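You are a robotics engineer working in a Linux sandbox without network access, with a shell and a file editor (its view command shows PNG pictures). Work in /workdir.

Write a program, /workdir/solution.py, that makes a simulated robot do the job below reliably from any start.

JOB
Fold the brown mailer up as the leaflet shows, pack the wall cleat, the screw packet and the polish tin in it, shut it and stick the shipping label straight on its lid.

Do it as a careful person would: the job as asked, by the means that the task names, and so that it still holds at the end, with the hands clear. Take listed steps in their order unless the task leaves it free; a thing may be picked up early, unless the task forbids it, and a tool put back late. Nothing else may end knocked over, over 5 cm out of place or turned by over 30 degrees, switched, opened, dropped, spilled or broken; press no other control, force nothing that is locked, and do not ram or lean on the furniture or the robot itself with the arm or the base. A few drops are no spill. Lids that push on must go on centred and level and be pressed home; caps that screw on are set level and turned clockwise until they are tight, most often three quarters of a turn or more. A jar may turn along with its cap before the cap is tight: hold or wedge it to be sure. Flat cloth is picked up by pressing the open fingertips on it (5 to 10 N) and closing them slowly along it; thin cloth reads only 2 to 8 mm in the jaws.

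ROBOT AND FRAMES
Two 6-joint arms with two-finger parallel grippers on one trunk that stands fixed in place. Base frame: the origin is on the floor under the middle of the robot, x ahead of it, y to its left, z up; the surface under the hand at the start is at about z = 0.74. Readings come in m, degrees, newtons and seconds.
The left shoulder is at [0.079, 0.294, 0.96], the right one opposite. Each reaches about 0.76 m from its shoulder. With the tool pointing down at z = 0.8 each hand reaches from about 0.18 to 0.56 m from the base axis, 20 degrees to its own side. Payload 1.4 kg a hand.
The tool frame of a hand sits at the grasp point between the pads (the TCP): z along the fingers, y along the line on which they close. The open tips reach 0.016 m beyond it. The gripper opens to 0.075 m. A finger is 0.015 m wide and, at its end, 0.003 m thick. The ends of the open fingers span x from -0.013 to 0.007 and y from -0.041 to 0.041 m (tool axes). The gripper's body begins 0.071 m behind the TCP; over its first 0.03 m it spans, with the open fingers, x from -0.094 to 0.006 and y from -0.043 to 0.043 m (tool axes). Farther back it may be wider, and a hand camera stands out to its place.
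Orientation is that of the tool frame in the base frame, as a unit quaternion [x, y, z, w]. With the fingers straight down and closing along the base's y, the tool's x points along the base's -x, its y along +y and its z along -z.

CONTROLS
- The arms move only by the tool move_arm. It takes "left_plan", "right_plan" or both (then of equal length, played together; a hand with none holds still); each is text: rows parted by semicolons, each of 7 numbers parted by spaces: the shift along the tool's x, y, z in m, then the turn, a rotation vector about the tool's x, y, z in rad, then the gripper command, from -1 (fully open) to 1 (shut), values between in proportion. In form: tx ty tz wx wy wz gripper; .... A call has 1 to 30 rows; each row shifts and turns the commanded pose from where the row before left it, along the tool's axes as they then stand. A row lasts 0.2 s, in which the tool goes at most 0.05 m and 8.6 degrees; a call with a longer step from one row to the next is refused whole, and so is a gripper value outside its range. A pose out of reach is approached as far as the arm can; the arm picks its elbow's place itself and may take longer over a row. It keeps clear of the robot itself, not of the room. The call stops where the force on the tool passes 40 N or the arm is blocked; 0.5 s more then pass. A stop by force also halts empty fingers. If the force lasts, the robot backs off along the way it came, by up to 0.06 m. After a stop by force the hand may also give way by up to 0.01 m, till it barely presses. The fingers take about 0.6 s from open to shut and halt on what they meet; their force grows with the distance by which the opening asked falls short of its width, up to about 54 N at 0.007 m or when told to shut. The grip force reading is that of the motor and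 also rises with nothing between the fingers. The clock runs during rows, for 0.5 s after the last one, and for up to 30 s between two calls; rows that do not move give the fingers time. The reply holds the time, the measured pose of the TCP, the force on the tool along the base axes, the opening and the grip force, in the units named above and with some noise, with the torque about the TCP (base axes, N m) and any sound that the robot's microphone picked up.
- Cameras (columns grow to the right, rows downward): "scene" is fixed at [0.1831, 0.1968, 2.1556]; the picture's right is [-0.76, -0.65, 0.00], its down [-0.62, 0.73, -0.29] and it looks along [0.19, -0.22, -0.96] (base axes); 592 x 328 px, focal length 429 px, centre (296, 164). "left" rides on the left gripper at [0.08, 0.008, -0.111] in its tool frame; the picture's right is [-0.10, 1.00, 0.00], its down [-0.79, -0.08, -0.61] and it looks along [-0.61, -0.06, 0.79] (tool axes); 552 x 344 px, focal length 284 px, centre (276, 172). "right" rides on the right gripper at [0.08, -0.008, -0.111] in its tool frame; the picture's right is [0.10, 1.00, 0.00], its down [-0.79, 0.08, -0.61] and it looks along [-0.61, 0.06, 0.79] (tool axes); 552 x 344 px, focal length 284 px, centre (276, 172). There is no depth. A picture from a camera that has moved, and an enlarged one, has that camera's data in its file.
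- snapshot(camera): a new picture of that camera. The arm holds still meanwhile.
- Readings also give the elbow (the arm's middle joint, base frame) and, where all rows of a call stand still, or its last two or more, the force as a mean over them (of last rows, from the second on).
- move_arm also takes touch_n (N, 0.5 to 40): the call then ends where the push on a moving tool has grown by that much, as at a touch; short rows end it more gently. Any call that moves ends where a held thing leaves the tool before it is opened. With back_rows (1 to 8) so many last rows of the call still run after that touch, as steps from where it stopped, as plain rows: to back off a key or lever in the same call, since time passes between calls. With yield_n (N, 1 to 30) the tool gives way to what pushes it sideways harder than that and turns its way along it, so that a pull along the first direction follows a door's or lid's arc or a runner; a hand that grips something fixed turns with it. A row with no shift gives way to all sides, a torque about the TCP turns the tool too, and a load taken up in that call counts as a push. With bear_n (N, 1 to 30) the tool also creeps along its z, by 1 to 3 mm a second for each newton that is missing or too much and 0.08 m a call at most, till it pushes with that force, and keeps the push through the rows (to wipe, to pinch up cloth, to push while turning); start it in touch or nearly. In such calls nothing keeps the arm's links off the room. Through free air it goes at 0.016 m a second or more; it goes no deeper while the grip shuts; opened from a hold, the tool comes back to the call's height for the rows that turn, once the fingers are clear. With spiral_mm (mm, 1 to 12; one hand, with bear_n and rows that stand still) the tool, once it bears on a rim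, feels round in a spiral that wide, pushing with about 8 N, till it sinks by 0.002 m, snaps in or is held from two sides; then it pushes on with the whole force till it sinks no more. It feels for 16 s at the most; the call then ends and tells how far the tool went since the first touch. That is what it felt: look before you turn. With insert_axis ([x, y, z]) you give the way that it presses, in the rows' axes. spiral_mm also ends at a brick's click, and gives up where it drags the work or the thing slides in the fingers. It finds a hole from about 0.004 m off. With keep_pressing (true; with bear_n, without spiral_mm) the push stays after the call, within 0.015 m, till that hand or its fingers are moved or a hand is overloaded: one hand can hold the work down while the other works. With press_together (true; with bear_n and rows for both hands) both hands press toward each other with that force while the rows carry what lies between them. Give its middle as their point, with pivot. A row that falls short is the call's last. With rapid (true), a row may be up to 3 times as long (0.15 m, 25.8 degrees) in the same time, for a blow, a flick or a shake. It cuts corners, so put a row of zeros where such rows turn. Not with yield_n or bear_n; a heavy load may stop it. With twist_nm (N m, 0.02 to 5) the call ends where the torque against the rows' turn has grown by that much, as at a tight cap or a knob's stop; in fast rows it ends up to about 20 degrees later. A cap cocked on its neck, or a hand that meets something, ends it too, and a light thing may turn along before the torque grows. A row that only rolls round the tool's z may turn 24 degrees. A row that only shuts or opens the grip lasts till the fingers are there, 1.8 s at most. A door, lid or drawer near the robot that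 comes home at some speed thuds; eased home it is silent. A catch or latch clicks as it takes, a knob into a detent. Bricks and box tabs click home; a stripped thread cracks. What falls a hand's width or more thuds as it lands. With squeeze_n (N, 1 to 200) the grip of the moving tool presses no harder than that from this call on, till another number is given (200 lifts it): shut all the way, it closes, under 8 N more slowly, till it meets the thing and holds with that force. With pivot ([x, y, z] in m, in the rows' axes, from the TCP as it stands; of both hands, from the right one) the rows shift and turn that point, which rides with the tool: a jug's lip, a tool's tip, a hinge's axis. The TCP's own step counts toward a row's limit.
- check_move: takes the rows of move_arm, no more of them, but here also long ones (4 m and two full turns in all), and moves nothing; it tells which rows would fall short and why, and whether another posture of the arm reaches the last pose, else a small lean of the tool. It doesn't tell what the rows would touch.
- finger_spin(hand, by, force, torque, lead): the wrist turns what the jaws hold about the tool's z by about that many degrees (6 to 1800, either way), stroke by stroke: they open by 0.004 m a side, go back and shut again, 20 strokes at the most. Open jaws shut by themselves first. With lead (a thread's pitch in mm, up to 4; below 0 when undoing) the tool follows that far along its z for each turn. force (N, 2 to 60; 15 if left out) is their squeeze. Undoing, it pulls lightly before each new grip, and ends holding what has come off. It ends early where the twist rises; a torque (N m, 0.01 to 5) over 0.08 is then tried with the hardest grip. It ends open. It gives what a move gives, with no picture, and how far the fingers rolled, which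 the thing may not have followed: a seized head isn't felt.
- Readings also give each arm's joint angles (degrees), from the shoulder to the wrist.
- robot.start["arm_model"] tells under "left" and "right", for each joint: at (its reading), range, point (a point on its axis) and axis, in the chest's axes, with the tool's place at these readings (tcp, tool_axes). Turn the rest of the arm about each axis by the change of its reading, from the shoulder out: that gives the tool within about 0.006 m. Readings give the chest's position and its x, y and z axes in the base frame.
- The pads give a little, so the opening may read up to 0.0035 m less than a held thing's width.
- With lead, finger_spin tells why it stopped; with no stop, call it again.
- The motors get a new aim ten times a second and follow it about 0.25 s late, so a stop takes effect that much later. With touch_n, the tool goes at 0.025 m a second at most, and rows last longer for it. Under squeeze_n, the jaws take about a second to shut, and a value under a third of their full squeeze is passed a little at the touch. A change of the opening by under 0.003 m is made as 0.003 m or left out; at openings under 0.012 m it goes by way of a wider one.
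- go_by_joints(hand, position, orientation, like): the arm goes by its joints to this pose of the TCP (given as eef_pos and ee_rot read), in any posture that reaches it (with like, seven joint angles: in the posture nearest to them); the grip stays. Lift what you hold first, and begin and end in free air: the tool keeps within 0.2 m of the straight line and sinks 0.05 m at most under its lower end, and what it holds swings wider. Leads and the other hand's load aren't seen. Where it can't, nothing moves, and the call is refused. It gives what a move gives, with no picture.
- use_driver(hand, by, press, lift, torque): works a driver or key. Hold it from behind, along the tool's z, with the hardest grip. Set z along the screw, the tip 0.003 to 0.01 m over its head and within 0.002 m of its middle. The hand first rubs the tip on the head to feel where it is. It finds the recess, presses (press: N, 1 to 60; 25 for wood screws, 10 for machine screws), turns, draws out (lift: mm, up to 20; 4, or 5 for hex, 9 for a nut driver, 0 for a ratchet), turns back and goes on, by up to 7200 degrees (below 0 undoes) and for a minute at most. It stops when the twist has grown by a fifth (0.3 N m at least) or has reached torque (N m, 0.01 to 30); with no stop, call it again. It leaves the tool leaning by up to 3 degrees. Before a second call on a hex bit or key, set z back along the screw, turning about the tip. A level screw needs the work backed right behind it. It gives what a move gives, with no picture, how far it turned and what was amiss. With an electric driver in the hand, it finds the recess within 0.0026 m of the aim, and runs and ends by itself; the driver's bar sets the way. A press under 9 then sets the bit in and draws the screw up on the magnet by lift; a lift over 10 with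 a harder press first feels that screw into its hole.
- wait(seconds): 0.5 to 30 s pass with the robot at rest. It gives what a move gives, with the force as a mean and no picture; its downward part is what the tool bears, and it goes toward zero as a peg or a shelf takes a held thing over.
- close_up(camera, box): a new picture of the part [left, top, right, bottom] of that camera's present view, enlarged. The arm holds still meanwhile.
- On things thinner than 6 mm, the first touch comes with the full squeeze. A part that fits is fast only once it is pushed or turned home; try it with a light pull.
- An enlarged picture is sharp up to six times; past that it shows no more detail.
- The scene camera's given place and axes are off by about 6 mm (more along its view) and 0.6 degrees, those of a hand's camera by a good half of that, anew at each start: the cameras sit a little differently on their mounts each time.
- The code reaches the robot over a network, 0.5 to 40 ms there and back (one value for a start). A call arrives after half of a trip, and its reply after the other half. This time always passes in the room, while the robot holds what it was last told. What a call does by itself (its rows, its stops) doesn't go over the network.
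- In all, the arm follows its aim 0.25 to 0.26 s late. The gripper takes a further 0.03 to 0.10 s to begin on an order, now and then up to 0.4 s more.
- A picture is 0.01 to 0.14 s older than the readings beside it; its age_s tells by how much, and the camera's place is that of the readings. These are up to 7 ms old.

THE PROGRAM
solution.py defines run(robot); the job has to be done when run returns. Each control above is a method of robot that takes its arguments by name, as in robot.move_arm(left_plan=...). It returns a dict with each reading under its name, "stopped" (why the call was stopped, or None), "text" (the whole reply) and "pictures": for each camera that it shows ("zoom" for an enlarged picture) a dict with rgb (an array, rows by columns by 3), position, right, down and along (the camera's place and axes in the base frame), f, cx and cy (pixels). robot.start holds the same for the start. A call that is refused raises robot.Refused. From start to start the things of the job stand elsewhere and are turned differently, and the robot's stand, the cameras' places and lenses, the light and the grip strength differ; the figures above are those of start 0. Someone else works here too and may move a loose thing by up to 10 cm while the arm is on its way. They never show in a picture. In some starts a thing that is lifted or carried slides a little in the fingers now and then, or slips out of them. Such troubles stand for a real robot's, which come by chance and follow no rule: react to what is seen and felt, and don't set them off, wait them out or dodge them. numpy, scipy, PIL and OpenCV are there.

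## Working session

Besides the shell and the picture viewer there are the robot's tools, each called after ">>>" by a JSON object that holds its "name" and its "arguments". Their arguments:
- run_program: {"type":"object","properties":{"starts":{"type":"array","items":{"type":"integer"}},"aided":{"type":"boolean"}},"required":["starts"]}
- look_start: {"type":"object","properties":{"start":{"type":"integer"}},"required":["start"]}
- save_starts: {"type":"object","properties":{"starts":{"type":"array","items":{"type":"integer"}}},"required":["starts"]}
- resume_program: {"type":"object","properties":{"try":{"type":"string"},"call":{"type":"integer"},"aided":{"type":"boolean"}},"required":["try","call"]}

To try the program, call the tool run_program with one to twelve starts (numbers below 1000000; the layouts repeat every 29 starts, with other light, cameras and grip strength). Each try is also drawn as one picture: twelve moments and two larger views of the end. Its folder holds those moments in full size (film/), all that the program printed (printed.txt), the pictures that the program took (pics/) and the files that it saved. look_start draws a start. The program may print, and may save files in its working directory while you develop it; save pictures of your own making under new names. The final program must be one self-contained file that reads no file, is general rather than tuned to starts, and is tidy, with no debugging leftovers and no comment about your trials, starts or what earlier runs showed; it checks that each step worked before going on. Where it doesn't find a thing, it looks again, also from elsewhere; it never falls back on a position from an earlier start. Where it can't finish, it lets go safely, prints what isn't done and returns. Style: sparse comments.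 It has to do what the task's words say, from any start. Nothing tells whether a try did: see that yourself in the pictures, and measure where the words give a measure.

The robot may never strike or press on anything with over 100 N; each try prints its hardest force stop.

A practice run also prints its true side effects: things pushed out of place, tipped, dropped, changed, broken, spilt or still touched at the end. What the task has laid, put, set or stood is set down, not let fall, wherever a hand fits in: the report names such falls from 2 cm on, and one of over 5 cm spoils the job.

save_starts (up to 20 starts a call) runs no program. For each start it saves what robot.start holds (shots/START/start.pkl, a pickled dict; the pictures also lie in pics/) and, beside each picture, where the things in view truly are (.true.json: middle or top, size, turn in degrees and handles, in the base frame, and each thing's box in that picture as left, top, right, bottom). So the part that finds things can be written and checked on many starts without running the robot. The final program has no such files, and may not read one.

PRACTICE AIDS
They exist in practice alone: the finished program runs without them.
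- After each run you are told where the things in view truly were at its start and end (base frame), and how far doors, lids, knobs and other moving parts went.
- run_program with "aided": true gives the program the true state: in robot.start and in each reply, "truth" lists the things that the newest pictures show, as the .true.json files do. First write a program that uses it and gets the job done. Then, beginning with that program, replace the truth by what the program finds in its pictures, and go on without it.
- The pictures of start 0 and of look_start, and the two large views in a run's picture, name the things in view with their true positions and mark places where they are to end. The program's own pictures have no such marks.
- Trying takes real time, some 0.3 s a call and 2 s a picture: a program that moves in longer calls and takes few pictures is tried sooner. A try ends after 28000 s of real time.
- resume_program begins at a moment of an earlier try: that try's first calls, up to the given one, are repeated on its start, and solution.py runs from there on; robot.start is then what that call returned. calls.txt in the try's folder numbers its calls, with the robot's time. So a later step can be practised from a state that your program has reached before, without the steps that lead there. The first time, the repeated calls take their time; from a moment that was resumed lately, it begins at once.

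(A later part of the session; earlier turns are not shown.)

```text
truly, parts that move: brown mailer right outer wall turns from 90 (shut) to 0 (open) degrees: 0 at the start, 0 to 0 on the way, 0 at the end; brown mailer back wall turns from 90 (shut) to 0 (open) degrees: -0 at the start, -0 to -0 on the way, -0 at the end; brown mailer right back ear turns from 90 (shut) to 0 (open) degrees: 0 at the start, 0 to 0 on the way, 0 at the end; brown mailer right wall top turns from 90 (shut) to 0 (open) degrees: 0 at the start, 0 to 0 on the way, 0 at the end; brown mailer front wall turns from 90 (shut) to 0 (open) degrees: 0 at the start, 0 to 0 on the way, 0 at the end; brown mailer right front ear turns from 90 (shut) to 0 (open) degrees: -0 at the start, -0 to -0 on the way, -0 at the end; brown mailer right inner wall turns from 90 (shut) to 0 (open) degrees: 0 at the start, 0 to 0 on the way, 0 at the end; brown mailer left inner wall turns from 90 (shut) to 0 (open) degrees: 0 at the start, 0 to 0 on the way, 0 at the end
FAILED lay_out 297 Trouble('the flat mailer does not get to where it can be folded')

start 6: the program ran to its end; ended at 593 s after 319 calls; force stops 0; side effects: none; picture: runs/086_start6/film.png
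truly, at the start (base frame, m): brown mailer middle [0.439, -0.043, 0.741], turned -123.0 degrees; wall cleat middle [0.388, 0.258, 0.748], turned 148.0 degrees; brown mailer inside top [0.442, -0.045, 0.743], turned -123.0 degrees; screw packet middle [0.686, 0.08, 0.748], turned -4.0 degrees; polish tin middle [0.572, 0.244, 0.748], turned -33.0 degrees; shipping label middle [0.56, -0.459, 0.815], turned -115.0 degrees; brown mailer front wall middle [0.355, 0.011, 0.741], turned to 0.0 degrees (shut 90.0, open 0.0); brown mailer left front ear middle [0.426, 0.119, 0.741], turned to -0.0 degrees (shut 90.0, open 0.0); brown mailer right front ear middle [0.286, -0.099, 0.741], turned to -0.0 degrees (shut 90.0, open 0.0); brown mailer right outer wall middle [0.364, -0.159, 0.741], turned to 0.0 degrees (shut 90.0, open 0.0); brown mailer right wall top middle [0.343, -0.191, 0.741], turned to 0.0 degrees (shut 90.0, open 0.0); brown mailer right inner wall middle [0.323, -0.222, 0.741], turned to 0.0 degrees (shut 90.0, open 0.0); brown mailer left outer wall middle [0.514, 0.073, 0.741], turned to 0.0 degrees (shut 90.0, open 0.0); brown mailer right back ear middle [0.452, -0.205, 0.741], turned to 0.0 degrees (shut 90.0, open 0.0); brown mailer left wall top middle [0.534, 0.105, 0.741], turned to 0.0 degrees (shut 90.0, open 0.0); brown mailer left inner wall middle [0.554, 0.136, 0.741], turned to 0.0 degrees (shut 90.0, open 0.0)
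truly, at the end (base frame, m): brown mailer middle [0.396, -0.035, 0.741], turned -95.0 degrees; wall cleat middle [0.38, 0.306, 0.748], turned 91.0 degrees; brown mailer inside top [0.4, -0.035, 0.743], turned -95.0 degrees; screw packet middle [0.562, 0.214, 0.748], turned -6.0 degrees; polish tin middle [0.491, 0.293, 0.748], turned -3.0 degrees; shipping label middle [0.56, -0.459, 0.815], turned -115.0 degrees; brown mailer right front ear middle [0.315, -0.158, 0.774], turned to -5.2 degrees (shut 90.0, open 0.0); brown mailer right inner wall middle [0.379, -0.248, 0.742], turned to -0.0 degrees (shut 90.0, open 0.0); brown mailer right wall top middle [0.382, -0.21, 0.742], turned to 0.0 degrees (shut 90.0, open 0.0); brown mailer right outer wall middle [0.385, -0.173, 0.742], turned to 0.4 degrees (shut 90.0, open 0.0); brown mailer left front ear middle [0.338, 0.099, 0.775], turned to -0.4 degrees (shut 90.0, open 0.0); brown mailer left inner wall middle [0.413, 0.177, 0.742], turned to -0.1 degrees (shut 90.0, open 0.0); brown mailer right back ear middle [0.458, -0.14, 0.786], turned to 90.7 degrees (shut 90.0, open 0.0); brown mailer left wall top middle [0.41, 0.14, 0.742], turned to 1.1 degrees (shut 90.0, open 0.0); brown mailer right lid wing middle [0.55, -0.166, 0.832], turned to 0.2 degrees (shut 90.0, open 0.0); brown mailer left outer wall middle [0.407, 0.102, 0.742], turned to 0.1 degrees (shut 90.0, open 0.0)
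truly, parts that move: brown mailer front wall turns from 90 (shut) to 0 (open) degrees: 0 at the start, 0 to 142.7 on the way, 84.4 at the end; brown mailer left front ear turns from 90 (shut) to 0 (open) degrees: -0 at the start, -17.3 to 11.4 on the way, -0.4 at the end; brown mailer right front ear turns from 90 (shut) to 0 (open) degrees: -0 at the start, -17.3 to -0 on the way, -5.2 at the end; brown mailer right outer wall turns from 90 (shut) to 0 (open) degrees: 0 at the start, 0 to 0.8 on the way, 0.4 at the end; brown mailer right wall top turns from 90 (shut) to 0 (open) degrees: 0 at the start, 0 to 0 on the way, 0 at the end; brown mailer right inner wall turns from 90 (shut) to 0 (open) degrees: 0 at the start, 0 to 0 on the way, -0 at the end; brown mailer left outer wall turns from 90 (shut) to 0 (open) degrees: 0 at the start, -1.7 to 1 on the way, 0.1 at the end; brown mailer right back ear turns from 90 (shut) to 0 (open) degrees: 0 at the start, 0 to 172 on the way, 90.7 at the end
FAILED fold_front 316 Trouble('the left front ear does not get folded')

start 9: the program ran to its end; ended at 415 s after 229 calls; force stops 0; side effects: none; picture: runs/086_start9/film.png
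truly, at the start (base frame, m): brown mailer middle [0.383, -0.011, 0.741], turned -97.0 degrees; wall cleat middle [0.359, 0.33, 0.748], turned -104.0 degrees; brown mailer inside top [0.387, -0.011, 0.743], turned -97.0 degrees; screw packet middle [0.615, 0.358, 0.748], turned 31.0 degrees; polish tin middle [0.493, 0.355, 0.748], turned -54.0 degrees; shipping label middle [0.331, -0.395, 0.815], turned -73.0 degrees; brown mailer right front ear middle [0.269, -0.127, 0.741], turned to -0.0 degrees (shut 90.0, open 0.0); brown mailer right outer wall middle [0.366, -0.148, 0.741], turned to 0.0 degrees (shut 90.0, open 0.0); brown mailer front wall middle [0.284, 0.001, 0.741], turned to 0.0 degrees (shut 90.0, open 0.0); brown mailer right wall top middle [0.361, -0.185, 0.741], turned to 0.0 degrees (shut 90.0, open 0.0); brown mailer right inner wall middle [0.357, -0.222, 0.741], turned to 0.0 degrees (shut 90.0, open 0.0); brown mailer right back ear middle [0.465, -0.152, 0.741], turned to 0.0 degrees (shut 90.0, open 0.0); brown mailer back wall middle [0.482, -0.023, 0.741], turned to -0.0 degrees (shut 90.0, open 0.0); brown mailer left front ear middle [0.301, 0.13, 0.741], turned to -0.0 degrees (shut 90.0, open 0.0); brown mailer left outer wall middle [0.4, 0.126, 0.741], turned to 0.0 degrees (shut 90.0, open 0.0); brown mailer right lid wing middle [0.566, -0.153, 0.741], turned to 0.0 degrees (shut 90.0, open 0.0)
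truly, at the end (base frame, m): brown mailer middle [0.393, -0.018, 0.742], turned -94.0 degrees; wall cleat middle [0.359, 0.33, 0.748], turned -104.0 degrees; brown mailer inside top [0.397, -0.018, 0.743], turned -94.0 degrees; screw packet middle [0.355, 0.405, 0.748], turned 90.0 degrees; polish tin middle [0.493, 0.355, 0.748], turned -54.0 degrees; shipping label middle [0.331, -0.395, 0.815], turned -73.0 degrees; label feeder middle [0.363, -0.385, 0.777], turned -73.0 degrees; brown mailer right inner wall middle [0.38, -0.231, 0.742], turned to -0.0 degrees (shut 90.0, open 0.0); brown mailer right front ear middle [0.312, -0.142, 0.774], turned to -9.7 degrees (shut 90.0, open 0.0); brown mailer right wall top middle [0.382, -0.194, 0.742], turned to -0.0 degrees (shut 90.0, open 0.0); brown mailer left front ear middle [0.334, 0.115, 0.775], turned to 0.1 degrees (shut 90.0, open 0.0); brown mailer left inner wall middle [0.407, 0.194, 0.743], turned to -0.1 degrees (shut 90.0, open 0.0); brown mailer right outer wall middle [0.384, -0.156, 0.742], turned to 0.5 degrees (shut 90.0, open 0.0); brown mailer left wall top middle [0.404, 0.157, 0.742], turned to 1.1 degrees (shut 90.0, open 0.0); brown mailer right back ear middle [0.456, -0.122, 0.786], turned to 90.6 degrees (shut 90.0, open 0.0); brown mailer left outer wall middle [0.402, 0.12, 0.742], turned to 0.1 degrees (shut 90.0, open 0.0)
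truly, parts that move: brown mailer right front ear turns from 90 (shut) to 0 (open) degrees: -0 at the start, -23.7 to -0 on the way, -9.7 at the end; brown mailer right outer wall turns from 90 (shut) to 0 (open) degrees: 0 at the start, 0 to 0.7 on the way, 0.5 at the end; brown mailer front wall turns from 90 (shut) to 0 (open) degrees: 0 at the start, 0 to 145.1 on the way, 85.8 at the end; brown mailer right wall top turns from 90 (shut) to 0 (open) degrees: 0 at the start, 0 to 0 on the way, -0 at the end; brown mailer right inner wall turns from 90 (shut) to 0 (open) degrees: 0 at the start, 0 to 0 on the way, -0 at the end; brown mailer right back ear turns from 90 (shut) to 0 (open) degrees: 0 at the start, 0 to 172 on the way, 90.6 at the end; brown mailer back wall turns from 90 (shut) to 0 (open) degrees: -0 at the start, -0 to 92 on the way, 42.8 at the end; brown mailer left front ear turns from 90 (shut) to 0 (open) degrees: -0 at the start, -23.7 to 12.6 on the way, 0.1 at the end
FAILED fold_front 226 Trouble('the left front ear does not get folded')

start 12: the program ran to its end; ended at 422 s after 237 calls; force stops 0; side effects: none; picture: runs/086_start12/film.png
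truly, at the start (base frame, m): brown mailer middle [0.356, -0.05, 0.741], turned -82.0 degrees; wall cleat middle [0.343, 0.254, 0.748], turned 101.0 degrees; brown mailer inside top [0.36, -0.049, 0.743], turned -82.0 degrees; screw packet middle [0.514, 0.222, 0.748], turned -135.0 degrees; polish tin middle [0.543, 0.364, 0.748], turned 14.0 degrees; shipping label middle [0.352, -0.382, 0.815], turned -80.0 degrees; brown mailer front wall middle [0.258, -0.064, 0.741], turned to 0.0 degrees (shut 90.0, open 0.0); brown mailer left front ear middle [0.24, 0.064, 0.741], turned to -0.0 degrees (shut 90.0, open 0.0); brown mailer right front ear middle [0.277, -0.192, 0.741], turned to 0.0 degrees (shut 90.0, open 0.0); brown mailer left outer wall middle [0.337, 0.087, 0.741], turned to 0.0 degrees (shut 90.0, open 0.0); brown mailer right outer wall middle [0.376, -0.187, 0.741], turned to 0.0 degrees (shut 90.0, open 0.0); brown mailer back wall middle [0.456, -0.036, 0.741], turned to -0.0 degrees (shut 90.0, open 0.0); brown mailer left wall top middle [0.331, 0.124, 0.741], turned to 0.0 degrees (shut 90.0, open 0.0); brown mailer right wall top middle [0.382, -0.224, 0.741], turned to 0.0 degrees (shut 90.0, open 0.0); brown mailer left back ear middle [0.436, 0.092, 0.741], turned to 0.0 degrees (shut 90.0, open 0.0); brown mailer left inner wall middle [0.326, 0.161, 0.741], turned to 0.0 degrees (shut 90.0, open 0.0)
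truly, at the end (base frame, m): brown mailer middle [0.399, -0.012, 0.741], turned -88.0 degrees; wall cleat middle [0.334, 0.405, 0.748], turned 91.0 degrees; brown mailer inside top [0.403, -0.012, 0.743], turned -88.0 degrees; screw packet middle [0.514, 0.222, 0.748], turned -135.0 degrees; polish tin middle [0.543, 0.364, 0.748], turned 14.0 degrees; shipping label middle [0.352, -0.382, 0.815], turned -80.0 degrees; label feeder middle [0.385, -0.377, 0.777], turned -80.0 degrees; brown mailer right front ear middle [0.33, -0.143, 0.774], turned to -10.7 degrees (shut 90.0, open 0.0); brown mailer right inner wall middle [0.406, -0.225, 0.743], turned to -0.0 degrees (shut 90.0, open 0.0); brown mailer left inner wall middle [0.391, 0.201, 0.742], turned to 0.1 degrees (shut 90.0, open 0.0); brown mailer left front ear middle [0.327, 0.115, 0.775], turned to 0.4 degrees (shut 90.0, open 0.0); brown mailer right wall top middle [0.404, -0.188, 0.742], turned to -0.0 degrees (shut 90.0, open 0.0); brown mailer left wall top middle [0.393, 0.164, 0.742], turned to 1.1 degrees (shut 90.0, open 0.0); brown mailer right outer wall middle [0.403, -0.15, 0.742], turned to 0.6 degrees (shut 90.0, open 0.0); brown mailer left outer wall middle [0.394, 0.126, 0.742], turned to 0.1 degrees (shut 90.0, open 0.0); brown mailer right back ear middle [0.471, -0.109, 0.786], turned to 91.0 degrees (shut 90.0, open 0.0)
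truly, parts that move: brown mailer front wall turns from 90 (shut) to 0 (open) degrees: 0 at the start, 0 to 145.7 on the way, 86.2 at the end; brown mailer left front ear turns from 90 (shut) to 0 (open) degrees: -0 at the start, -25.5 to 13.7 on the way, 0.4 at the end; brown mailer right front ear turns from 90 (shut) to 0 (open) degrees: 0 at the start, -25.5 to 0 on the way, -10.7 at the end; brown mailer left outer wall turns from 90 (shut) to 0 (open) degrees: 0 at the start, -3.1 to 0.1 on the way, 0.1 at the end; brown mailer right outer wall turns from 90 (shut) to 0 (open) degrees: 0 at the start, 0 to 0.9 on the way, 0.6 at the end; brown mailer back wall turns from 90 (shut) to 0 (open) degrees: -0 at the start, -0 to 92 on the way, 43.4 at the end; brown mailer left wall top turns from 90 (shut) to 0 (open) degrees: 0 at the start, -0.1 to 2.4 on the way, 1.1 at the end; brown mailer right wall top turns from 90 (shut) to 0 (open) degrees: 0 at the start, 0 to 0 on the way, -0 at the end
FAILED fold_front 234 Trouble('the left front ear does not get folded')

start 14: the program ran to its end; ended at 653 s after 362 calls; force stops 0; side effects: none; picture: runs/086_start14/film.png
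truly, at the start (base frame, m): brown mailer middle [0.339, 0.052, 0.741], turned -116.0 degrees; wall cleat middle [0.228, 0.311, 0.748], turned -141.0 degrees; brown mailer inside top [0.343, 0.05, 0.743], turned -116.0 degrees; screw packet middle [0.509, 0.37, 0.748], turned -59.0 degrees; polish tin middle [0.509, 0.192, 0.748], turned -177.0 degrees; shipping label middle [0.248, -0.387, 0.815], turned -108.0 degrees; brown mailer right outer wall middle [0.278, -0.072, 0.741], turned to 0.0 degrees (shut 90.0, open 0.0); brown mailer right wall top middle [0.262, -0.106, 0.741], turned to 0.0 degrees (shut 90.0, open 0.0); brown mailer right front ear middle [0.193, -0.021, 0.741], turned to -0.0 degrees (shut 90.0, open 0.0); brown mailer right inner wall middle [0.245, -0.14, 0.741], turned to 0.0 degrees (shut 90.0, open 0.0); brown mailer left front ear middle [0.308, 0.211, 0.741], turned to -0.0 degrees (shut 90.0, open 0.0); brown mailer right back ear middle [0.371, -0.108, 0.741], turned to 0.0 degrees (shut 90.0, open 0.0); brown mailer front wall middle [0.25, 0.096, 0.741], turned to 0.0 degrees (shut 90.0, open 0.0); brown mailer left outer wall middle [0.4, 0.175, 0.741], turned to 0.0 degrees (shut 90.0, open 0.0); brown mailer left wall top middle [0.417, 0.209, 0.741], turned to 0.0 degrees (shut 90.0, open 0.0); brown mailer left inner wall middle [0.433, 0.243, 0.741], turned to 0.0 degrees (shut 90.0, open 0.0)
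truly, at the end (base frame, m): brown mailer middle [0.391, -0.001, 0.742], turned -87.0 degrees; wall cleat middle [0.3, 0.405, 0.748], turned -90.0 degrees; brown mailer inside top [0.395, -0.001, 0.743], turned -87.0 degrees; screw packet middle [0.509, 0.37, 0.748], turned -59.0 degrees; polish tin middle [0.268, 0.335, 0.748], turned 109.0 degrees; shipping label middle [0.248, -0.387, 0.815], turned -108.0 degrees; label feeder middle [0.28, -0.397, 0.777], turned -108.0 degrees; brown mailer left inner wall middle [0.382, 0.212, 0.742], turned to -0.0 degrees (shut 90.0, open 0.0); brown mailer right inner wall middle [0.401, -0.214, 0.742], turned to -0.0 degrees (shut 90.0, open 0.0); brown mailer left wall top middle [0.383, 0.174, 0.742], turned to 0.3 degrees (shut 90.0, open 0.0); brown mailer right front ear middle [0.298, -0.135, 0.742], turned to 0.2 degrees (shut 90.0, open 0.0); brown mailer right wall top middle [0.399, -0.177, 0.742], turned to 0.2 degrees (shut 90.0, open 0.0); brown mailer left front ear middle [0.287, 0.124, 0.742], turned to 0.1 degrees (shut 90.0, open 0.0); brown mailer left outer wall middle [0.385, 0.137, 0.742], turned to 0.0 degrees (shut 90.0, open 0.0); brown mailer right outer wall middle [0.397, -0.139, 0.742], turned to 0.4 degrees (shut 90.0, open 0.0); brown mailer left back ear middle [0.458, 0.111, 0.785], turned to 71.9 degrees (shut 90.0, open 0.0)
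truly, parts that move: brown mailer right outer wall turns from 90 (shut) to 0 (open) degrees: 0 at the start, 0 to 0.5 on the way, 0.4 at the end; brown mailer right wall top turns from 90 (shut) to 0 (open) degrees: 0 at the start, 0 to 0.2 on the way, 0.2 at the end; brown mailer right front ear turns from 90 (shut) to 0 (open) degrees: -0 at the start, -0 to 0.2 on the way, 0.2 at the end; brown mailer right inner wall turns from 90 (shut) to 0 (open) degrees: 0 at the start, 0 to 0.1 on the way, -0 at the end; brown mailer left front ear turns from 90 (shut) to 0 (open) degrees: -0 at the start, -0 to 0.1 on the way, 0.1 at the end; brown mailer right back ear turns from 90 (shut) to 0 (open) degrees: 0 at the start, 0 to 172 on the way, 90.5 at the end; brown mailer front wall turns from 90 (shut) to 0 (open) degrees: 0 at the start, 0 to 0.6 on the way, -0 at the end; brown mailer left outer wall turns from 90 (shut) to 0 (open) degrees: 0 at the start, -0.1 to 0.5 on the way, 0 at the end
FAILED fold_front 359 Trouble('the front wall does not stay folded')

start 17: the program ran to its end; ended at 497 s after 285 calls; force stops 0; side effects: none; picture: runs/086_start17/film.png
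truly, at the start (base frame, m): brown mailer middle [0.441, -0.206, 0.741], turned -98.0 degrees; wall cleat middle [0.414, 0.129, 0.748], turned 72.0 degrees; brown mailer inside top [0.445, -0.207, 0.743], turned -98.0 degrees; screw packet middle [0.63, -0.005, 0.748], turned -118.0 degrees; polish tin middle [0.658, 0.185, 0.748], turned -47.0 degrees; shipping label middle [0.451, -0.588, 0.815], turned -101.0 degrees; brown mailer right front ear middle [0.325, -0.321, 0.741], turned to -0.0 degrees (shut 90.0, open 0.0); brown mailer right inner wall middle [0.411, -0.417, 0.741], turned to 0.0 degrees (shut 90.0, open 0.0); brown mailer right wall top middle [0.416, -0.381, 0.741], turned to 0.0 degrees (shut 90.0, open 0.0); label feeder middle [0.483, -0.594, 0.777], turned -101.0 degrees; brown mailer right outer wall middle [0.421, -0.343, 0.741], turned to 0.0 degrees (shut 90.0, open 0.0); fence lock lever middle [0.69, 0.36, 0.935], turned to -0.0 degrees (shut 0.0, open 75.0); brown mailer front wall middle [0.342, -0.192, 0.741], turned to 0.0 degrees (shut 90.0, open 0.0); brown mailer right back ear middle [0.52, -0.349, 0.741], turned to 0.0 degrees (shut 90.0, open 0.0)
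truly, at the end (base frame, m): brown mailer middle [0.392, -0.146, 0.741], turned -100.0 degrees; wall cleat middle [0.38, 0.2, 0.748], turned 90.0 degrees; brown mailer inside top [0.396, -0.147, 0.743], turned -100.0 degrees; screw packet middle [0.572, 0.199, 0.748], turned -91.0 degrees; polish tin middle [0.491, 0.19, 0.748], turned -48.0 degrees; shipping label middle [0.451, -0.588, 0.815], turned -101.0 degrees; brown mailer right front ear middle [0.298, -0.26, 0.774], turned to -5.7 degrees (shut 90.0, open 0.0); brown mailer right wall top middle [0.36, -0.319, 0.742], turned to -0.0 degrees (shut 90.0, open 0.0); brown mailer right inner wall middle [0.353, -0.356, 0.742], turned to -0.0 degrees (shut 90.0, open 0.0); brown mailer right outer wall middle [0.367, -0.282, 0.742], turned to 0.2 degrees (shut 90.0, open 0.0); brown mailer right back ear middle [0.443, -0.257, 0.786], turned to 90.8 degrees (shut 90.0, open 0.0); brown mailer front wall middle [0.324, -0.134, 0.776], turned to 84.5 degrees (shut 90.0, open 0.0); brown mailer right lid wing middle [0.533, -0.292, 0.831], turned to 0.1 degrees (shut 90.0, open 0.0); brown mailer back wall middle [0.481, -0.163, 0.765], turned to 42.0 degrees (shut 90.0, open 0.0); brown mailer lid middle [0.553, -0.176, 0.83], turned to -0.3 degrees (shut 90.0, open 0.0); brown mailer left front ear middle [0.348, -0.006, 0.775], turned to -0.4 degrees (shut 90.0, open 0.0)
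truly, parts that move: brown mailer right front ear turns from 90 (shut) to 0 (open) degrees: -0 at the start, -17.7 to 0.2 on the way, -5.7 at the end; brown mailer right inner wall turns from 90 (shut) to 0 (open) degrees: 0 at the start, 0 to 0 on the way, -0 at the end; brown mailer right wall top turns from 90 (shut) to 0 (open) degrees: 0 at the start, 0 to 0 on the way, -0 at the end; brown mailer right outer wall turns from 90 (shut) to 0 (open) degrees: 0 at the start, 0 to 0.5 on the way, 0.2 at the end; fence lock lever turns from 0 (shut) to 75 (open) degrees: -0 at the start, -0 to -0 on the way, -0 at the end; brown mailer front wall turns from 90 (shut) to 0 (open) degrees: 0 at the start, -0.3 to 142.9 on the way, 84.5 at the end; brown mailer right back ear turns from 90 (shut) to 0 (open) degrees: 0 at the start, 0 to 172 on the way, 90.8 at the end; brown mailer left front ear turns from 90 (shut) to 0 (open) degrees: -0 at the start, -17.7 to 11.2 on the way, -0.4 at the end
FAILED fold_front 282 Trouble('the left front ear does not get folded')

start 20: the program ran to its end; ended at 479 s after 276 calls; force stops 0; side effects: none; picture: runs/086_start20/film.png
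truly, at the start (base frame, m): brown mailer middle [0.321, -0.055, 0.741], turned -95.0 degrees; wall cleat middle [0.297, 0.3, 0.748], turned -31.0 degrees; brown mailer inside top [0.325, -0.056, 0.743], turned -95.0 degrees; screw packet middle [0.604, 0.186, 0.748], turned -148.0 degrees; polish tin middle [0.421, 0.269, 0.748], turned 176.0 degrees; shipping label middle [0.31, -0.445, 0.815], turned -61.0 degrees; brown mailer left inner wall middle [0.339, 0.157, 0.741], turned to 0.0 degrees (shut 90.0, open 0.0); brown mailer left wall top middle [0.336, 0.12, 0.741], turned to 0.0 degrees (shut 90.0, open 0.0); brown mailer left outer wall middle [0.333, 0.082, 0.741], turned to 0.0 degrees (shut 90.0, open 0.0); brown mailer left back ear middle [0.43, 0.065, 0.741], turned to 0.0 degrees (shut 90.0, open 0.0); brown mailer right outer wall middle [0.309, -0.193, 0.741], turned to 0.0 degrees (shut 90.0, open 0.0); brown mailer back wall middle [0.421, -0.064, 0.741], turned to -0.0 degrees (shut 90.0, open 0.0); brown mailer left front ear middle [0.234, 0.082, 0.741], turned to -0.0 degrees (shut 90.0, open 0.0); brown mailer front wall middle [0.221, -0.047, 0.741], turned to 0.0 degrees (shut 90.0, open 0.0); brown mailer right back ear middle [0.408, -0.193, 0.741], turned to 0.0 degrees (shut 90.0, open 0.0); brown mailer right wall top middle [0.305, -0.231, 0.741], turned to 0.0 degrees (shut 90.0, open 0.0)
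truly, at the end (base frame, m): brown mailer middle [0.398, -0.02, 0.742], turned -95.0 degrees; wall cleat middle [0.321, 0.352, 0.748], turned -90.0 degrees; brown mailer inside top [0.402, -0.02, 0.743], turned -95.0 degrees; screw packet middle [0.439, 0.341, 0.748], turned -91.0 degrees; polish tin middle [0.251, 0.292, 0.748], turned -139.0 degrees; shipping label middle [0.31, -0.445, 0.815], turned -61.0 degrees; label feeder middle [0.339, -0.429, 0.777], turned -61.0 degrees; brown mailer right front ear middle [0.315, -0.143, 0.774], turned to -9.4 degrees (shut 90.0, open 0.0); brown mailer right inner wall middle [0.381, -0.233, 0.742], turned to -0.0 degrees (shut 90.0, open 0.0); brown mailer right wall top middle [0.384, -0.195, 0.742], turned to -0.1 degrees (shut 90.0, open 0.0); brown mailer left front ear middle [0.342, 0.114, 0.775], turned to 1.5 degrees (shut 90.0, open 0.0); brown mailer left inner wall middle [0.415, 0.192, 0.742], turned to -0.0 degrees (shut 90.0, open 0.0); brown mailer right outer wall middle [0.387, -0.158, 0.742], turned to 0.4 degrees (shut 90.0, open 0.0); brown mailer left wall top middle [0.412, 0.155, 0.742], turned to 1.1 degrees (shut 90.0, open 0.0); brown mailer right back ear middle [0.46, -0.125, 0.786], turned to 90.9 degrees (shut 90.0, open 0.0); brown mailer left outer wall middle [0.409, 0.117, 0.742], turned to 0.1 degrees (shut 90.0, open 0.0)
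truly, parts that move: brown mailer left inner wall turns from 90 (shut) to 0 (open) degrees: 0 at the start, 0 to 0 on the way, -0 at the end; brown mailer left wall top turns from 90 (shut) to 0 (open) degrees: 0 at the start, 0 to 1.8 on the way, 1.1 at the end; brown mailer left outer wall turns from 90 (shut) to 0 (open) degrees: 0 at the start, -1.6 to 0.3 on the way, 0.1 at the end; brown mailer left back ear turns from 90 (shut) to 0 (open) degrees: 0 at the start, 0 to 172 on the way, 90 at the end; brown mailer right outer wall turns from 90 (shut) to 0 (open) degrees: 0 at the start, 0 to 0.7 on the way, 0.4 at the end; brown mailer back wall turns from 90 (shut) to 0 (open) degrees: -0 at the start, -0 to 92 on the way, 42.4 at the end; brown mailer left front ear turns from 90 (shut) to 0 (open) degrees: -0 at the start, -23.5 to 13.7 on the way, 1.5 at the end; brown mailer front wall turns from 90 (shut) to 0 (open) degrees: 0 at the start, 0 to 145 on the way, 85.8 at the end
FAILED fold_front 273 Trouble('the left front ear does not get folded')

start 23: the program ran to its end; ended at 733 s after 388 calls; force stops 0; side effects: none; picture: runs/086_start23/film.png
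truly, at the start (base frame, m): brown mailer middle [0.253, 0.017, 0.741], turned -80.0 degrees; wall cleat middle [0.333, 0.404, 0.748], turned 107.0 degrees; brown mailer inside top [0.257, 0.018, 0.743], turned -80.0 degrees; screw packet middle [0.462, 0.283, 0.748], turned 176.0 degrees; polish tin middle [0.376, 0.279, 0.748], turned 37.0 degrees; shipping label middle [0.263, -0.363, 0.815], turned -118.0 degrees; brown mailer right outer wall middle [0.277, -0.119, 0.741], turned to 0.0 degrees (shut 90.0, open 0.0); brown mailer back wall middle [0.352, 0.035, 0.741], turned to -0.0 degrees (shut 90.0, open 0.0); brown mailer right back ear middle [0.373, -0.093, 0.741], turned to 0.0 degrees (shut 90.0, open 0.0); brown mailer left back ear middle [0.327, 0.162, 0.741], turned to 0.0 degrees (shut 90.0, open 0.0); brown mailer front wall middle [0.155, 0.0, 0.741], turned to 0.0 degrees (shut 90.0, open 0.0); brown mailer right wall top middle [0.284, -0.156, 0.741], turned to 0.0 degrees (shut 90.0, open 0.0); brown mailer right front ear middle [0.179, -0.128, 0.741], turned to -0.0 degrees (shut 90.0, open 0.0); brown mailer left inner wall middle [0.216, 0.227, 0.741], turned to 0.0 degrees (shut 90.0, open 0.0); brown mailer left lid wing middle [0.429, 0.168, 0.741], turned to 0.0 degrees (shut 90.0, open 0.0); brown mailer left wall top middle [0.222, 0.19, 0.741], turned to 0.0 degrees (shut 90.0, open 0.0)
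truly, at the end (base frame, m): brown mailer middle [0.399, -0.005, 0.742], turned -87.0 degrees; wall cleat middle [0.396, 0.399, 0.748], turned 105.0 degrees; brown mailer inside top [0.403, -0.005, 0.743], turned -87.0 degrees; screw packet middle [0.367, 0.316, 0.748], turned -90.0 degrees; polish tin middle [0.285, 0.316, 0.748], turned 141.0 degrees; shipping label middle [0.263, -0.363, 0.815], turned -118.0 degrees; label feeder middle [0.292, -0.378, 0.777], turned -118.0 degrees; brown mailer left inner wall middle [0.387, 0.207, 0.742], turned to -0.1 degrees (shut 90.0, open 0.0); brown mailer right inner wall middle [0.412, -0.218, 0.742], turned to -0.0 degrees (shut 90.0, open 0.0); brown mailer right front ear middle [0.308, -0.14, 0.742], turned to 0.2 degrees (shut 90.0, open 0.0); brown mailer left wall top middle [0.389, 0.17, 0.742], turned to 0.4 degrees (shut 90.0, open 0.0); brown mailer right wall top middle [0.41, -0.181, 0.742], turned to 0.2 degrees (shut 90.0, open 0.0); brown mailer left front ear middle [0.293, 0.118, 0.742], turned to 0.0 degrees (shut 90.0, open 0.0); brown mailer left outer wall middle [0.391, 0.132, 0.742], turned to 0.1 degrees (shut 90.0, open 0.0); brown mailer right outer wall middle [0.407, -0.143, 0.742], turned to 0.1 degrees (shut 90.0, open 0.0); brown mailer left back ear middle [0.464, 0.099, 0.786], turned to 89.2 degrees (shut 90.0, open 0.0)
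truly, parts that move: brown mailer right outer wall turns from 90 (shut) to 0 (open) degrees: 0 at the start, 0 to 0.4 on the way, 0.1 at the end; brown mailer back wall turns from 90 (shut) to 0 (open) degrees: -0 at the start, -0 to 92 on the way, 42.2 at the end; brown mailer right back ear turns from 90 (shut) to 0 (open) degrees: 0 at the start, 0 to 172 on the way, 90.7 at the end; brown mailer left back ear turns from 90 (shut) to 0 (open) degrees: 0 at the start, 0 to 172 on the way, 89.2 at the end; brown mailer front wall turns from 90 (shut) to 0 (open) degrees: 0 at the start, 0 to 0.5 on the way, -0 at the end; brown mailer right wall top turns from 90 (shut) to 0 (open) degrees: 0 at the start, 0 to 0.2 on the way, 0.2 at the end; brown mailer right front ear turns from 90 (shut) to 0 (open) degrees: -0 at the start, -0 to 0.2 on the way, 0.2 at the end; brown mailer left inner wall turns from 90 (shut) to 0 (open) degrees: 0 at the start, -0.1 to 0 on the way, -0.1 at the end
FAILED fold_front 385 Trouble('the front wall does not stay folded')

start 25: the program ran to its end; ended at 621 s after 319 calls; force stops 0; side effects: none; picture: runs/086_start25/film.png
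truly, at the start (base frame, m): brown mailer middle [0.318, -0.039, 0.741], turned -90.0 degrees; wall cleat middle [0.315, 0.283, 0.748], turned -87.0 degrees; brown mailer inside top [0.322, -0.039, 0.743], turned -90.0 degrees; screw packet middle [0.588, 0.171, 0.748], turned -44.0 degrees; polish tin middle [0.448, 0.265, 0.748], turned -99.0 degrees; shipping label middle [0.281, -0.387, 0.815], turned -102.0 degrees; brown mailer left inner wall middle [0.319, 0.175, 0.741], turned to 0.0 degrees (shut 90.0, open 0.0); brown mailer left wall top middle [0.319, 0.137, 0.741], turned to 0.0 degrees (shut 90.0, open 0.0); brown mailer right outer wall middle [0.317, -0.177, 0.741], turned to 0.0 degrees (shut 90.0, open 0.0); brown mailer left outer wall middle [0.319, 0.099, 0.741], turned to 0.0 degrees (shut 90.0, open 0.0); brown mailer back wall middle [0.418, -0.039, 0.741], turned to -0.0 degrees (shut 90.0, open 0.0); brown mailer right wall top middle [0.317, -0.214, 0.741], turned to 0.0 degrees (shut 90.0, open 0.0); brown mailer front wall middle [0.218, -0.038, 0.741], turned to 0.0 degrees (shut 90.0, open 0.0); brown mailer right back ear middle [0.416, -0.169, 0.741], turned to 0.0 degrees (shut 90.0, open 0.0); brown mailer right front ear middle [0.219, -0.168, 0.741], turned to -0.0 degrees (shut 90.0, open 0.0); brown mailer left back ear middle [0.417, 0.09, 0.741], turned to 0.0 degrees (shut 90.0, open 0.0)
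truly, at the end (base frame, m): brown mailer middle [0.388, -0.002, 0.742], turned -87.0 degrees; wall cleat middle [0.294, 0.354, 0.748], turned -90.0 degrees; brown mailer inside top [0.392, -0.002, 0.743], turned -87.0 degrees; screw packet middle [0.416, 0.353, 0.748], turned -90.0 degrees; polish tin middle [0.253, 0.284, 0.748], turned -54.0 degrees; shipping label middle [0.281, -0.387, 0.815], turned -102.0 degrees; label feeder middle [0.313, -0.394, 0.777], turned -102.0 degrees; brown mailer left inner wall middle [0.375, 0.21, 0.742], turned to -0.1 degrees (shut 90.0, open 0.0); brown mailer right inner wall middle [0.401, -0.215, 0.743], turned to -0.1 degrees (shut 90.0, open 0.0); brown mailer left wall top middle [0.378, 0.173, 0.742], turned to 0.3 degrees (shut 90.0, open 0.0); brown mailer right front ear middle [0.297, -0.138, 0.742], turned to 0.2 degrees (shut 90.0, open 0.0); brown mailer right wall top middle [0.399, -0.178, 0.742], turned to 0.2 degrees (shut 90.0, open 0.0); brown mailer left front ear middle [0.282, 0.121, 0.742], turned to 0.2 degrees (shut 90.0, open 0.0); brown mailer left outer wall middle [0.38, 0.135, 0.742], turned to 0.0 degrees (shut 90.0, open 0.0); brown mailer right outer wall middle [0.396, -0.14, 0.742], turned to 0.5 degrees (shut 90.0, open 0.0); brown mailer left back ear middle [0.452, 0.102, 0.786], turned to 89.4 degrees (shut 90.0, open 0.0)
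truly, parts that move: brown mailer left inner wall turns from 90 (shut) to 0 (open) degrees: 0 at the start, -0.1 to 0 on the way, -0.1 at the end; brown mailer left wall top turns from 90 (shut) to 0 (open) degrees: 0 at the start, 0 to 0.3 on the way, 0.3 at the end; brown mailer right outer wall turns from 90 (shut) to 0 (open) degrees: 0 at the start, 0 to 0.6 on the way, 0.5 at the end; brown mailer left outer wall turns from 90 (shut) to 0 (open) degrees: 0 at the start, 0 to 0.6 on the way, 0 at the end; brown mailer back wall turns from 90 (shut) to 0 (open) degrees: -0 at the start, -0 to 92 on the way, 42.3 at the end; brown mailer right wall top turns from 90 (shut) to 0 (open) degrees: 0 at the start, 0 to 0.3 on the way, 0.2 at the end; brown mailer front wall turns from 90 (shut) to 0 (open) degrees: 0 at the start, 0 to 8.5 on the way, -0 at the end; brown mailer right back ear turns from 90 (shut) to 0 (open) degrees: 0 at the start, 0 to 172 on the way, 91 at the end
FAILED fold_front 316 Trouble('the front wall does not stay folded')

start 28: the program ran to its end; ended at 419 s after 229 calls; force stops 0; side effects: none; picture: runs/086_start28/film.png
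truly, at the start (base frame, m): brown mailer middle [0.382, 0.006, 0.741], turned -74.0 degrees; wall cleat middle [0.486, 0.312, 0.748], turned -18.0 degrees; brown mailer inside top [0.386, 0.007, 0.743], turned -74.0 degrees; screw packet middle [0.605, 0.293, 0.748], turned 67.0 degrees; polish tin middle [0.361, 0.347, 0.748], turned 170.0 degrees; shipping label middle [0.484, -0.352, 0.815], turned -58.0 degrees; brown mailer right front ear middle [0.322, -0.145, 0.741], turned to -0.0 degrees (shut 90.0, open 0.0); brown mailer front wall middle [0.286, -0.02, 0.741], turned to 0.0 degrees (shut 90.0, open 0.0); brown mailer right outer wall middle [0.419, -0.127, 0.741], turned to 0.0 degrees (shut 90.0, open 0.0); brown mailer right wall top middle [0.429, -0.163, 0.741], turned to 0.0 degrees (shut 90.0, open 0.0); brown mailer right inner wall middle [0.439, -0.199, 0.741], turned to 0.0 degrees (shut 90.0, open 0.0); brown mailer right back ear middle [0.512, -0.092, 0.741], turned to 0.0 degrees (shut 90.0, open 0.0); brown mailer back wall middle [0.478, 0.033, 0.741], turned to -0.0 degrees (shut 90.0, open 0.0); brown mailer left front ear middle [0.252, 0.104, 0.741], turned to -0.0 degrees (shut 90.0, open 0.0); brown mailer left outer wall middle [0.345, 0.139, 0.741], turned to 0.0 degrees (shut 90.0, open 0.0); brown mailer left wall top middle [0.335, 0.176, 0.741], turned to 0.0 degrees (shut 90.0, open 0.0)
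truly, at the end (base frame, m): brown mailer middle [0.397, -0.002, 0.741], turned -96.0 degrees; wall cleat middle [0.451, 0.404, 0.748], turned -89.0 degrees; brown mailer inside top [0.401, -0.002, 0.743], turned -96.0 degrees; screw packet middle [0.605, 0.293, 0.748], turned 67.0 degrees; polish tin middle [0.361, 0.347, 0.748], turned 170.0 degrees; shipping label middle [0.484, -0.352, 0.815], turned -58.0 degrees; brown mailer right inner wall middle [0.376, -0.214, 0.742], turned to -0.0 degrees (shut 90.0, open 0.0); brown mailer right front ear middle [0.312, -0.123, 0.774], turned to -7.4 degrees (shut 90.0, open 0.0); brown mailer left front ear middle [0.343, 0.134, 0.775], turned to 1.0 degrees (shut 90.0, open 0.0); brown mailer right wall top middle [0.379, -0.176, 0.742], turned to -0.0 degrees (shut 90.0, open 0.0); brown mailer left inner wall middle [0.419, 0.211, 0.742], turned to -0.1 degrees (shut 90.0, open 0.0); label feeder middle [0.512, -0.335, 0.777], turned -58.0 degrees; brown mailer left wall top middle [0.415, 0.173, 0.742], turned to 1.1 degrees (shut 90.0, open 0.0); brown mailer right outer wall middle [0.383, -0.139, 0.742], turned to 0.4 degrees (shut 90.0, open 0.0); brown mailer left outer wall middle [0.411, 0.136, 0.742], turned to 0.1 degrees (shut 90.0, open 0.0); brown mailer right back ear middle [0.457, -0.108, 0.786], turned to 90.4 degrees (shut 90.0, open 0.0)
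truly, parts that move: brown mailer right front ear turns from 90 (shut) to 0 (open) degrees: -0 at the start, -20.3 to 0.1 on the way, -7.4 at the end; brown mailer front wall turns from 90 (shut) to 0 (open) degrees: 0 at the start, 0 to 143.9 on the way, 85 at the end; brown mailer right outer wall turns from 90 (shut) to 0 (open) degrees: 0 at the start, 0 to 0.7 on the way, 0.4 at the end; brown mailer right wall top turns from 90 (shut) to 0 (open) degrees: 0 at the start, 0 to 0 on the way, -0 at the end; brown mailer right inner wall turns from 90 (shut) to 0 (open) degrees: 0 at the start, 0 to 0 on the way, -0 at the end; brown mailer right back ear turns from 90 (shut) to 0 (open) degrees: 0 at the start, 0 to 172 on the way, 90.4 at the end; brown mailer back wall turns from 90 (shut) to 0 (open) degrees: -0 at the start, -0 to 92 on the way, 42.4 at the end; brown mailer left front ear turns from 90 (shut) to 0 (open) degrees: -0 at the start, -20.3 to 15 on the way, 1 at the end
FAILED fold_front 226 Trouble('the left front ear does not get folded')
```

```bash
cd /workdir; sed -n '/CK 3/,$p' runs/086_start9/log.txt | cut -c1-200 | head -60; echo; sed -n '/CK 3/,$p' runs/083_start9/log.txt | cut -c1-200 | head -34; diff <(sed -n '/def crease_front_ear/,/def roll_side/p' src_083/g_fold.py) <(sed -n '/def crease_front_ear/,/def roll_side/p' src/g_fold.py)
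```

```text
CK 3 146 t 238.8
[150]   held l [39.5 35.4  1. ] [ 0.8  3.1 23.9] w0.0 
[153]   down r [  26.9 -113.5    2. ] [-0.4  0.   2.1] w60.2 
[154] beyond -3.5 -6.0 [-9.3 -3.1  1.1]
[155]   edge r [ 25.7 -97.4  20.4] [-5.2 -2.7 -5.6] w60.5 
[156]   lifted r [ 31.1 -70.7  61.8] [-6.4 -2.7 -0.6] w36.7 
[157]   out r [  32.1 -113.3    8.5] [-0.8  0.3  3.5] w59.8 
[158]   swept r [ 34.8 -13.1  35.1] [-12.6  -2.   16.5] w34.3 
[159]   set r [ 34.6 -12.2  34.3] [-9.8 -0.9 13.3] w34.3 
[160]   free r [ 29.8 -53.1  94.6] [ 0.1  0.  -2.8] w34.3 
[162] seen [382.8  -3. ] -85.7 0.66 front=85 | (381 -2 -86 0) Lbe=89 Lfe=-10 Rfe=-10
[166]   held r [ 37.4 -48.3   2.2] [ 1.5 -2.6 18.7] w0.0 
[168]   behind l [ 152.5 -101.5   37.3] [-2.7  0.7  2.1] w20.1 
[169]   90 l [140.9 -76.9  36. ] [-8.4 10.3  5.8] w52.0 
[170]   150 l [ 78.7 -66.6  36.4] [-5.2  3.6  3.2] w19.7 
[171]   shut l [ 74.5 -66.9  36. ] [ 3.1 -2.1 -1.6] w0.0 
Looking again, as the left hand has not got the front ear flat on its wall
[178] seen [387.8  -6.6] -88.3 0.62 | (385 -6 -88 0) Rbe=91 Rfe=-10
[182]   held r [ 37.1 -48.4   2. ] [-0.  -4.  18.8] w0.0 
[184]   behind l [ 151.8 -100.3   38.3] [ 0.7 -0.9  1.5] w20.1 
[185]   90 l [139.1 -77.9  36.2] [-8.4 11.   6. ] w51.3 
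[186]   150 l [117.9 -69.4  36.1] [-3.7 18.9 10.1] w20.1 
[187]   shut l [ 76.2 -66.   36. ] [ 0.   0.2 -0.7] w0.0 
Looking again, as the left hand has not got the front ear flat on its wall
[194] seen [390.4 -10.6] -90.1 0.61 | (388 -10 -90 0) Rbe=91 Rfe=-10
[198]   held r [ 37.2 -48.1   2. ] [-0.  -4.1 19.4] w0.0 
[200]   behind l [ 152.  -100.5   37.5] [ 0.5 -0.2  1.6] w20.1 
[201]   90 l [141.4 -78.7  36.8] [-9.  13.2  6.3] w52.0 
[202]   150 l [117.6 -69.   36.2] [ 0.1 16.1  9.3] w20.1 
[203]   shut l [ 76.4 -66.7  36.7] [0.2 5.3 4.1] w0.0 
Looking again, as the left hand has not got the front ear flat on its wall
[210] seen [392.7 -14.9] -91.6 0.65 | (390 -14 -92 0) Rbe=91 Rfe=-10
[214]   held r [ 38.1 -48.4   2. ] [-0.6 -3.  18.3] w0.0 
[216]   behind l [ 152.1 -100.2   37.4] [-0.5  0.1  1.8] w20.1 
[217]   90 l [139.8 -77.5  36.4] [-8.6 11.1  6.2] w51.3 
[218]   150 l [ 82.  -67.3  37. ] [-3.8  4.3  2.2] w20.1 
[219]   shut l [ 76.4 -66.5  35.7] [ 0.8 -0.2 -1.3] w1.0 
Looking again, as the left hand has not got the front ear flat on its wall
[226] seen [395.5 -19.2] -93.6 0.66 | (393 -18 -94 0) Rbe=91 Rfe=-10
Traceback (most recent call last):
  File "solution.py", line 2345, in dev_run
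    try: step(job)
         ~~~~^^^^^
  File "solution.py", line 2146, in fold_front
    self.pinch_flat(f'{hand} front ear', crease_front_ear, hand, ())
    ~~~~~~~~~~~~~~~^^^^^^^^^^^^^^^^^^^^^^^^^^^^^^^^^^^^^^^^^^^^^^^^^
  File "solution.py", line 2078, in pinch_flat
    raise Trouble(f'the {name} does not get folded')
<run_path>.Trouble: the left front ear does not get folded

(393 -18 -94 0) Rbe=91 Rfe=-10

CK 3 144 t 237.2
[147]   held l [39.9 36.1 -0.1] [ 0.8  1.5 25.2] w0.0 
[150]   down r [  31.  -112.2    1.6] [-1.1 -1.   3. ] w60.2 
[151] beyond -3.5 -4.4 [-9.7 -3.3  1.3]
[152]   edge r [ 29.  -98.6  18.9] [-5.4 -1.1 -7.1] w60.5 
[153]   lifted r [ 34.8 -72.9  61. ] [-7.2 -3.2  0.7] w36.7 
[154]   out r [  32.9 -112.6    8.8] [-0.6 -0.3  1.8] w59.8 
[155]   swept r [ 35.9 -12.6  35. ] [-13.7  -1.4  18.1] w33.7 
[156]   set r [ 35.4 -11.6  34.2] [-10.   -0.1  13.5] w33.7 
[157]   free r [ 28.6 -49.6  95.3] [ 1.3  0.2 -3. ] w33.7 
[159] seen [375.3   1.3] -86.2 0.66 front=86 | (373 2 -86 0) Lbe=89 Lfe=-12 Rfe=-12
[163]   held r [ 55.9 -55.    2. ] [-0.4 -3.6 17.6] w0.0 
[165]   behind l [ 153.5 -100.9   37.1] [-0.1 -0.2  1.8] w20.1 
[166]   90 l [138.8 -61.   38.9] [-7.  11.  15.9] w51.3 
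[167]   150 l [ 77.4 -60.3  36.8] [-2.   3.6  2.2] w19.0 
[168]   shut l [ 75.9 -65.3  35.7] [ 0.9  0.3 -0.1] w6.8 
[169]   open l [ 75.7 -59.3  37.1] [-3.8  3.2  1.1] w22.1 
[170]   free l [100.3 -50.6  98.7] [ 3.9 -2.6 -0.4] w50.0 
[174] seen [375.7   0.7] -86.7 0.69 Lfe=92 front=87 | (373 1 -87 0) Lbe=89 Lfe=90 Rfe=-12
[177]   held l [ 55.6 -56.7   0.5] [ 2.2  1.4 19.9] w0.0 
[179]   behind r [154.6 -98.5  36.3] [-0.3  0.4  2.3] w20.1 
[180]   90 r [117.  -47.5  39.1] [-2.5 -3.2  0.9] w52.0 
[181]   150 r [ 78.2 -59.   37.9] [ 0.3 -1.6  0.9] w20.1 
[182]   shut r [ 76.9 -64.4  36. ] [3.4 0.1 0. ] w6.5 
[183]   open r [ 77.1 -56.6  36.8] [-5.  -1.5 -0.5] w22.4 
[184]   free r [101.2 -48.9  97.2] [ 2.2  1.3 -1.7] w50.7 
[188] seen [376.7   1.5] -85.8 0.65 Rfe=92 front=87 | (375 2 -86 0) Lbe=89 Lfe=90 Rfe=90
CK 4 188 t 342.0
[193] seen [384.8   1.8] -86.3 0.68 back=89 | (383 4 -86 1) back=89 front=87 Lbe=89 Rbe=89 Rfe=90
[196]   tilted l [264.5  -9.2   9.4] [-0.7 -0.4  2.4] w0.0 
[197]   under l [236.3 -12.2   7. ] [ 2.8  3.6 -3.2] w0.0 
[199]   90 l [110.7 -12.3  96.4] [-4.5  3.1  1.6] w71.7 
[200]   168 l [ 91.  -11.8  77. ] [-1.9  1.4  3.3] w71.7 
[201]   228 l [ 91.4 -11.2  35. ] [-1.4  0.7  4.2] w52.0 
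3c3
<     hold_down(other, other.facing(4, 2), 50, -55)
---
>     hold_down(other, other.facing(7, -5), 33, -48)
```

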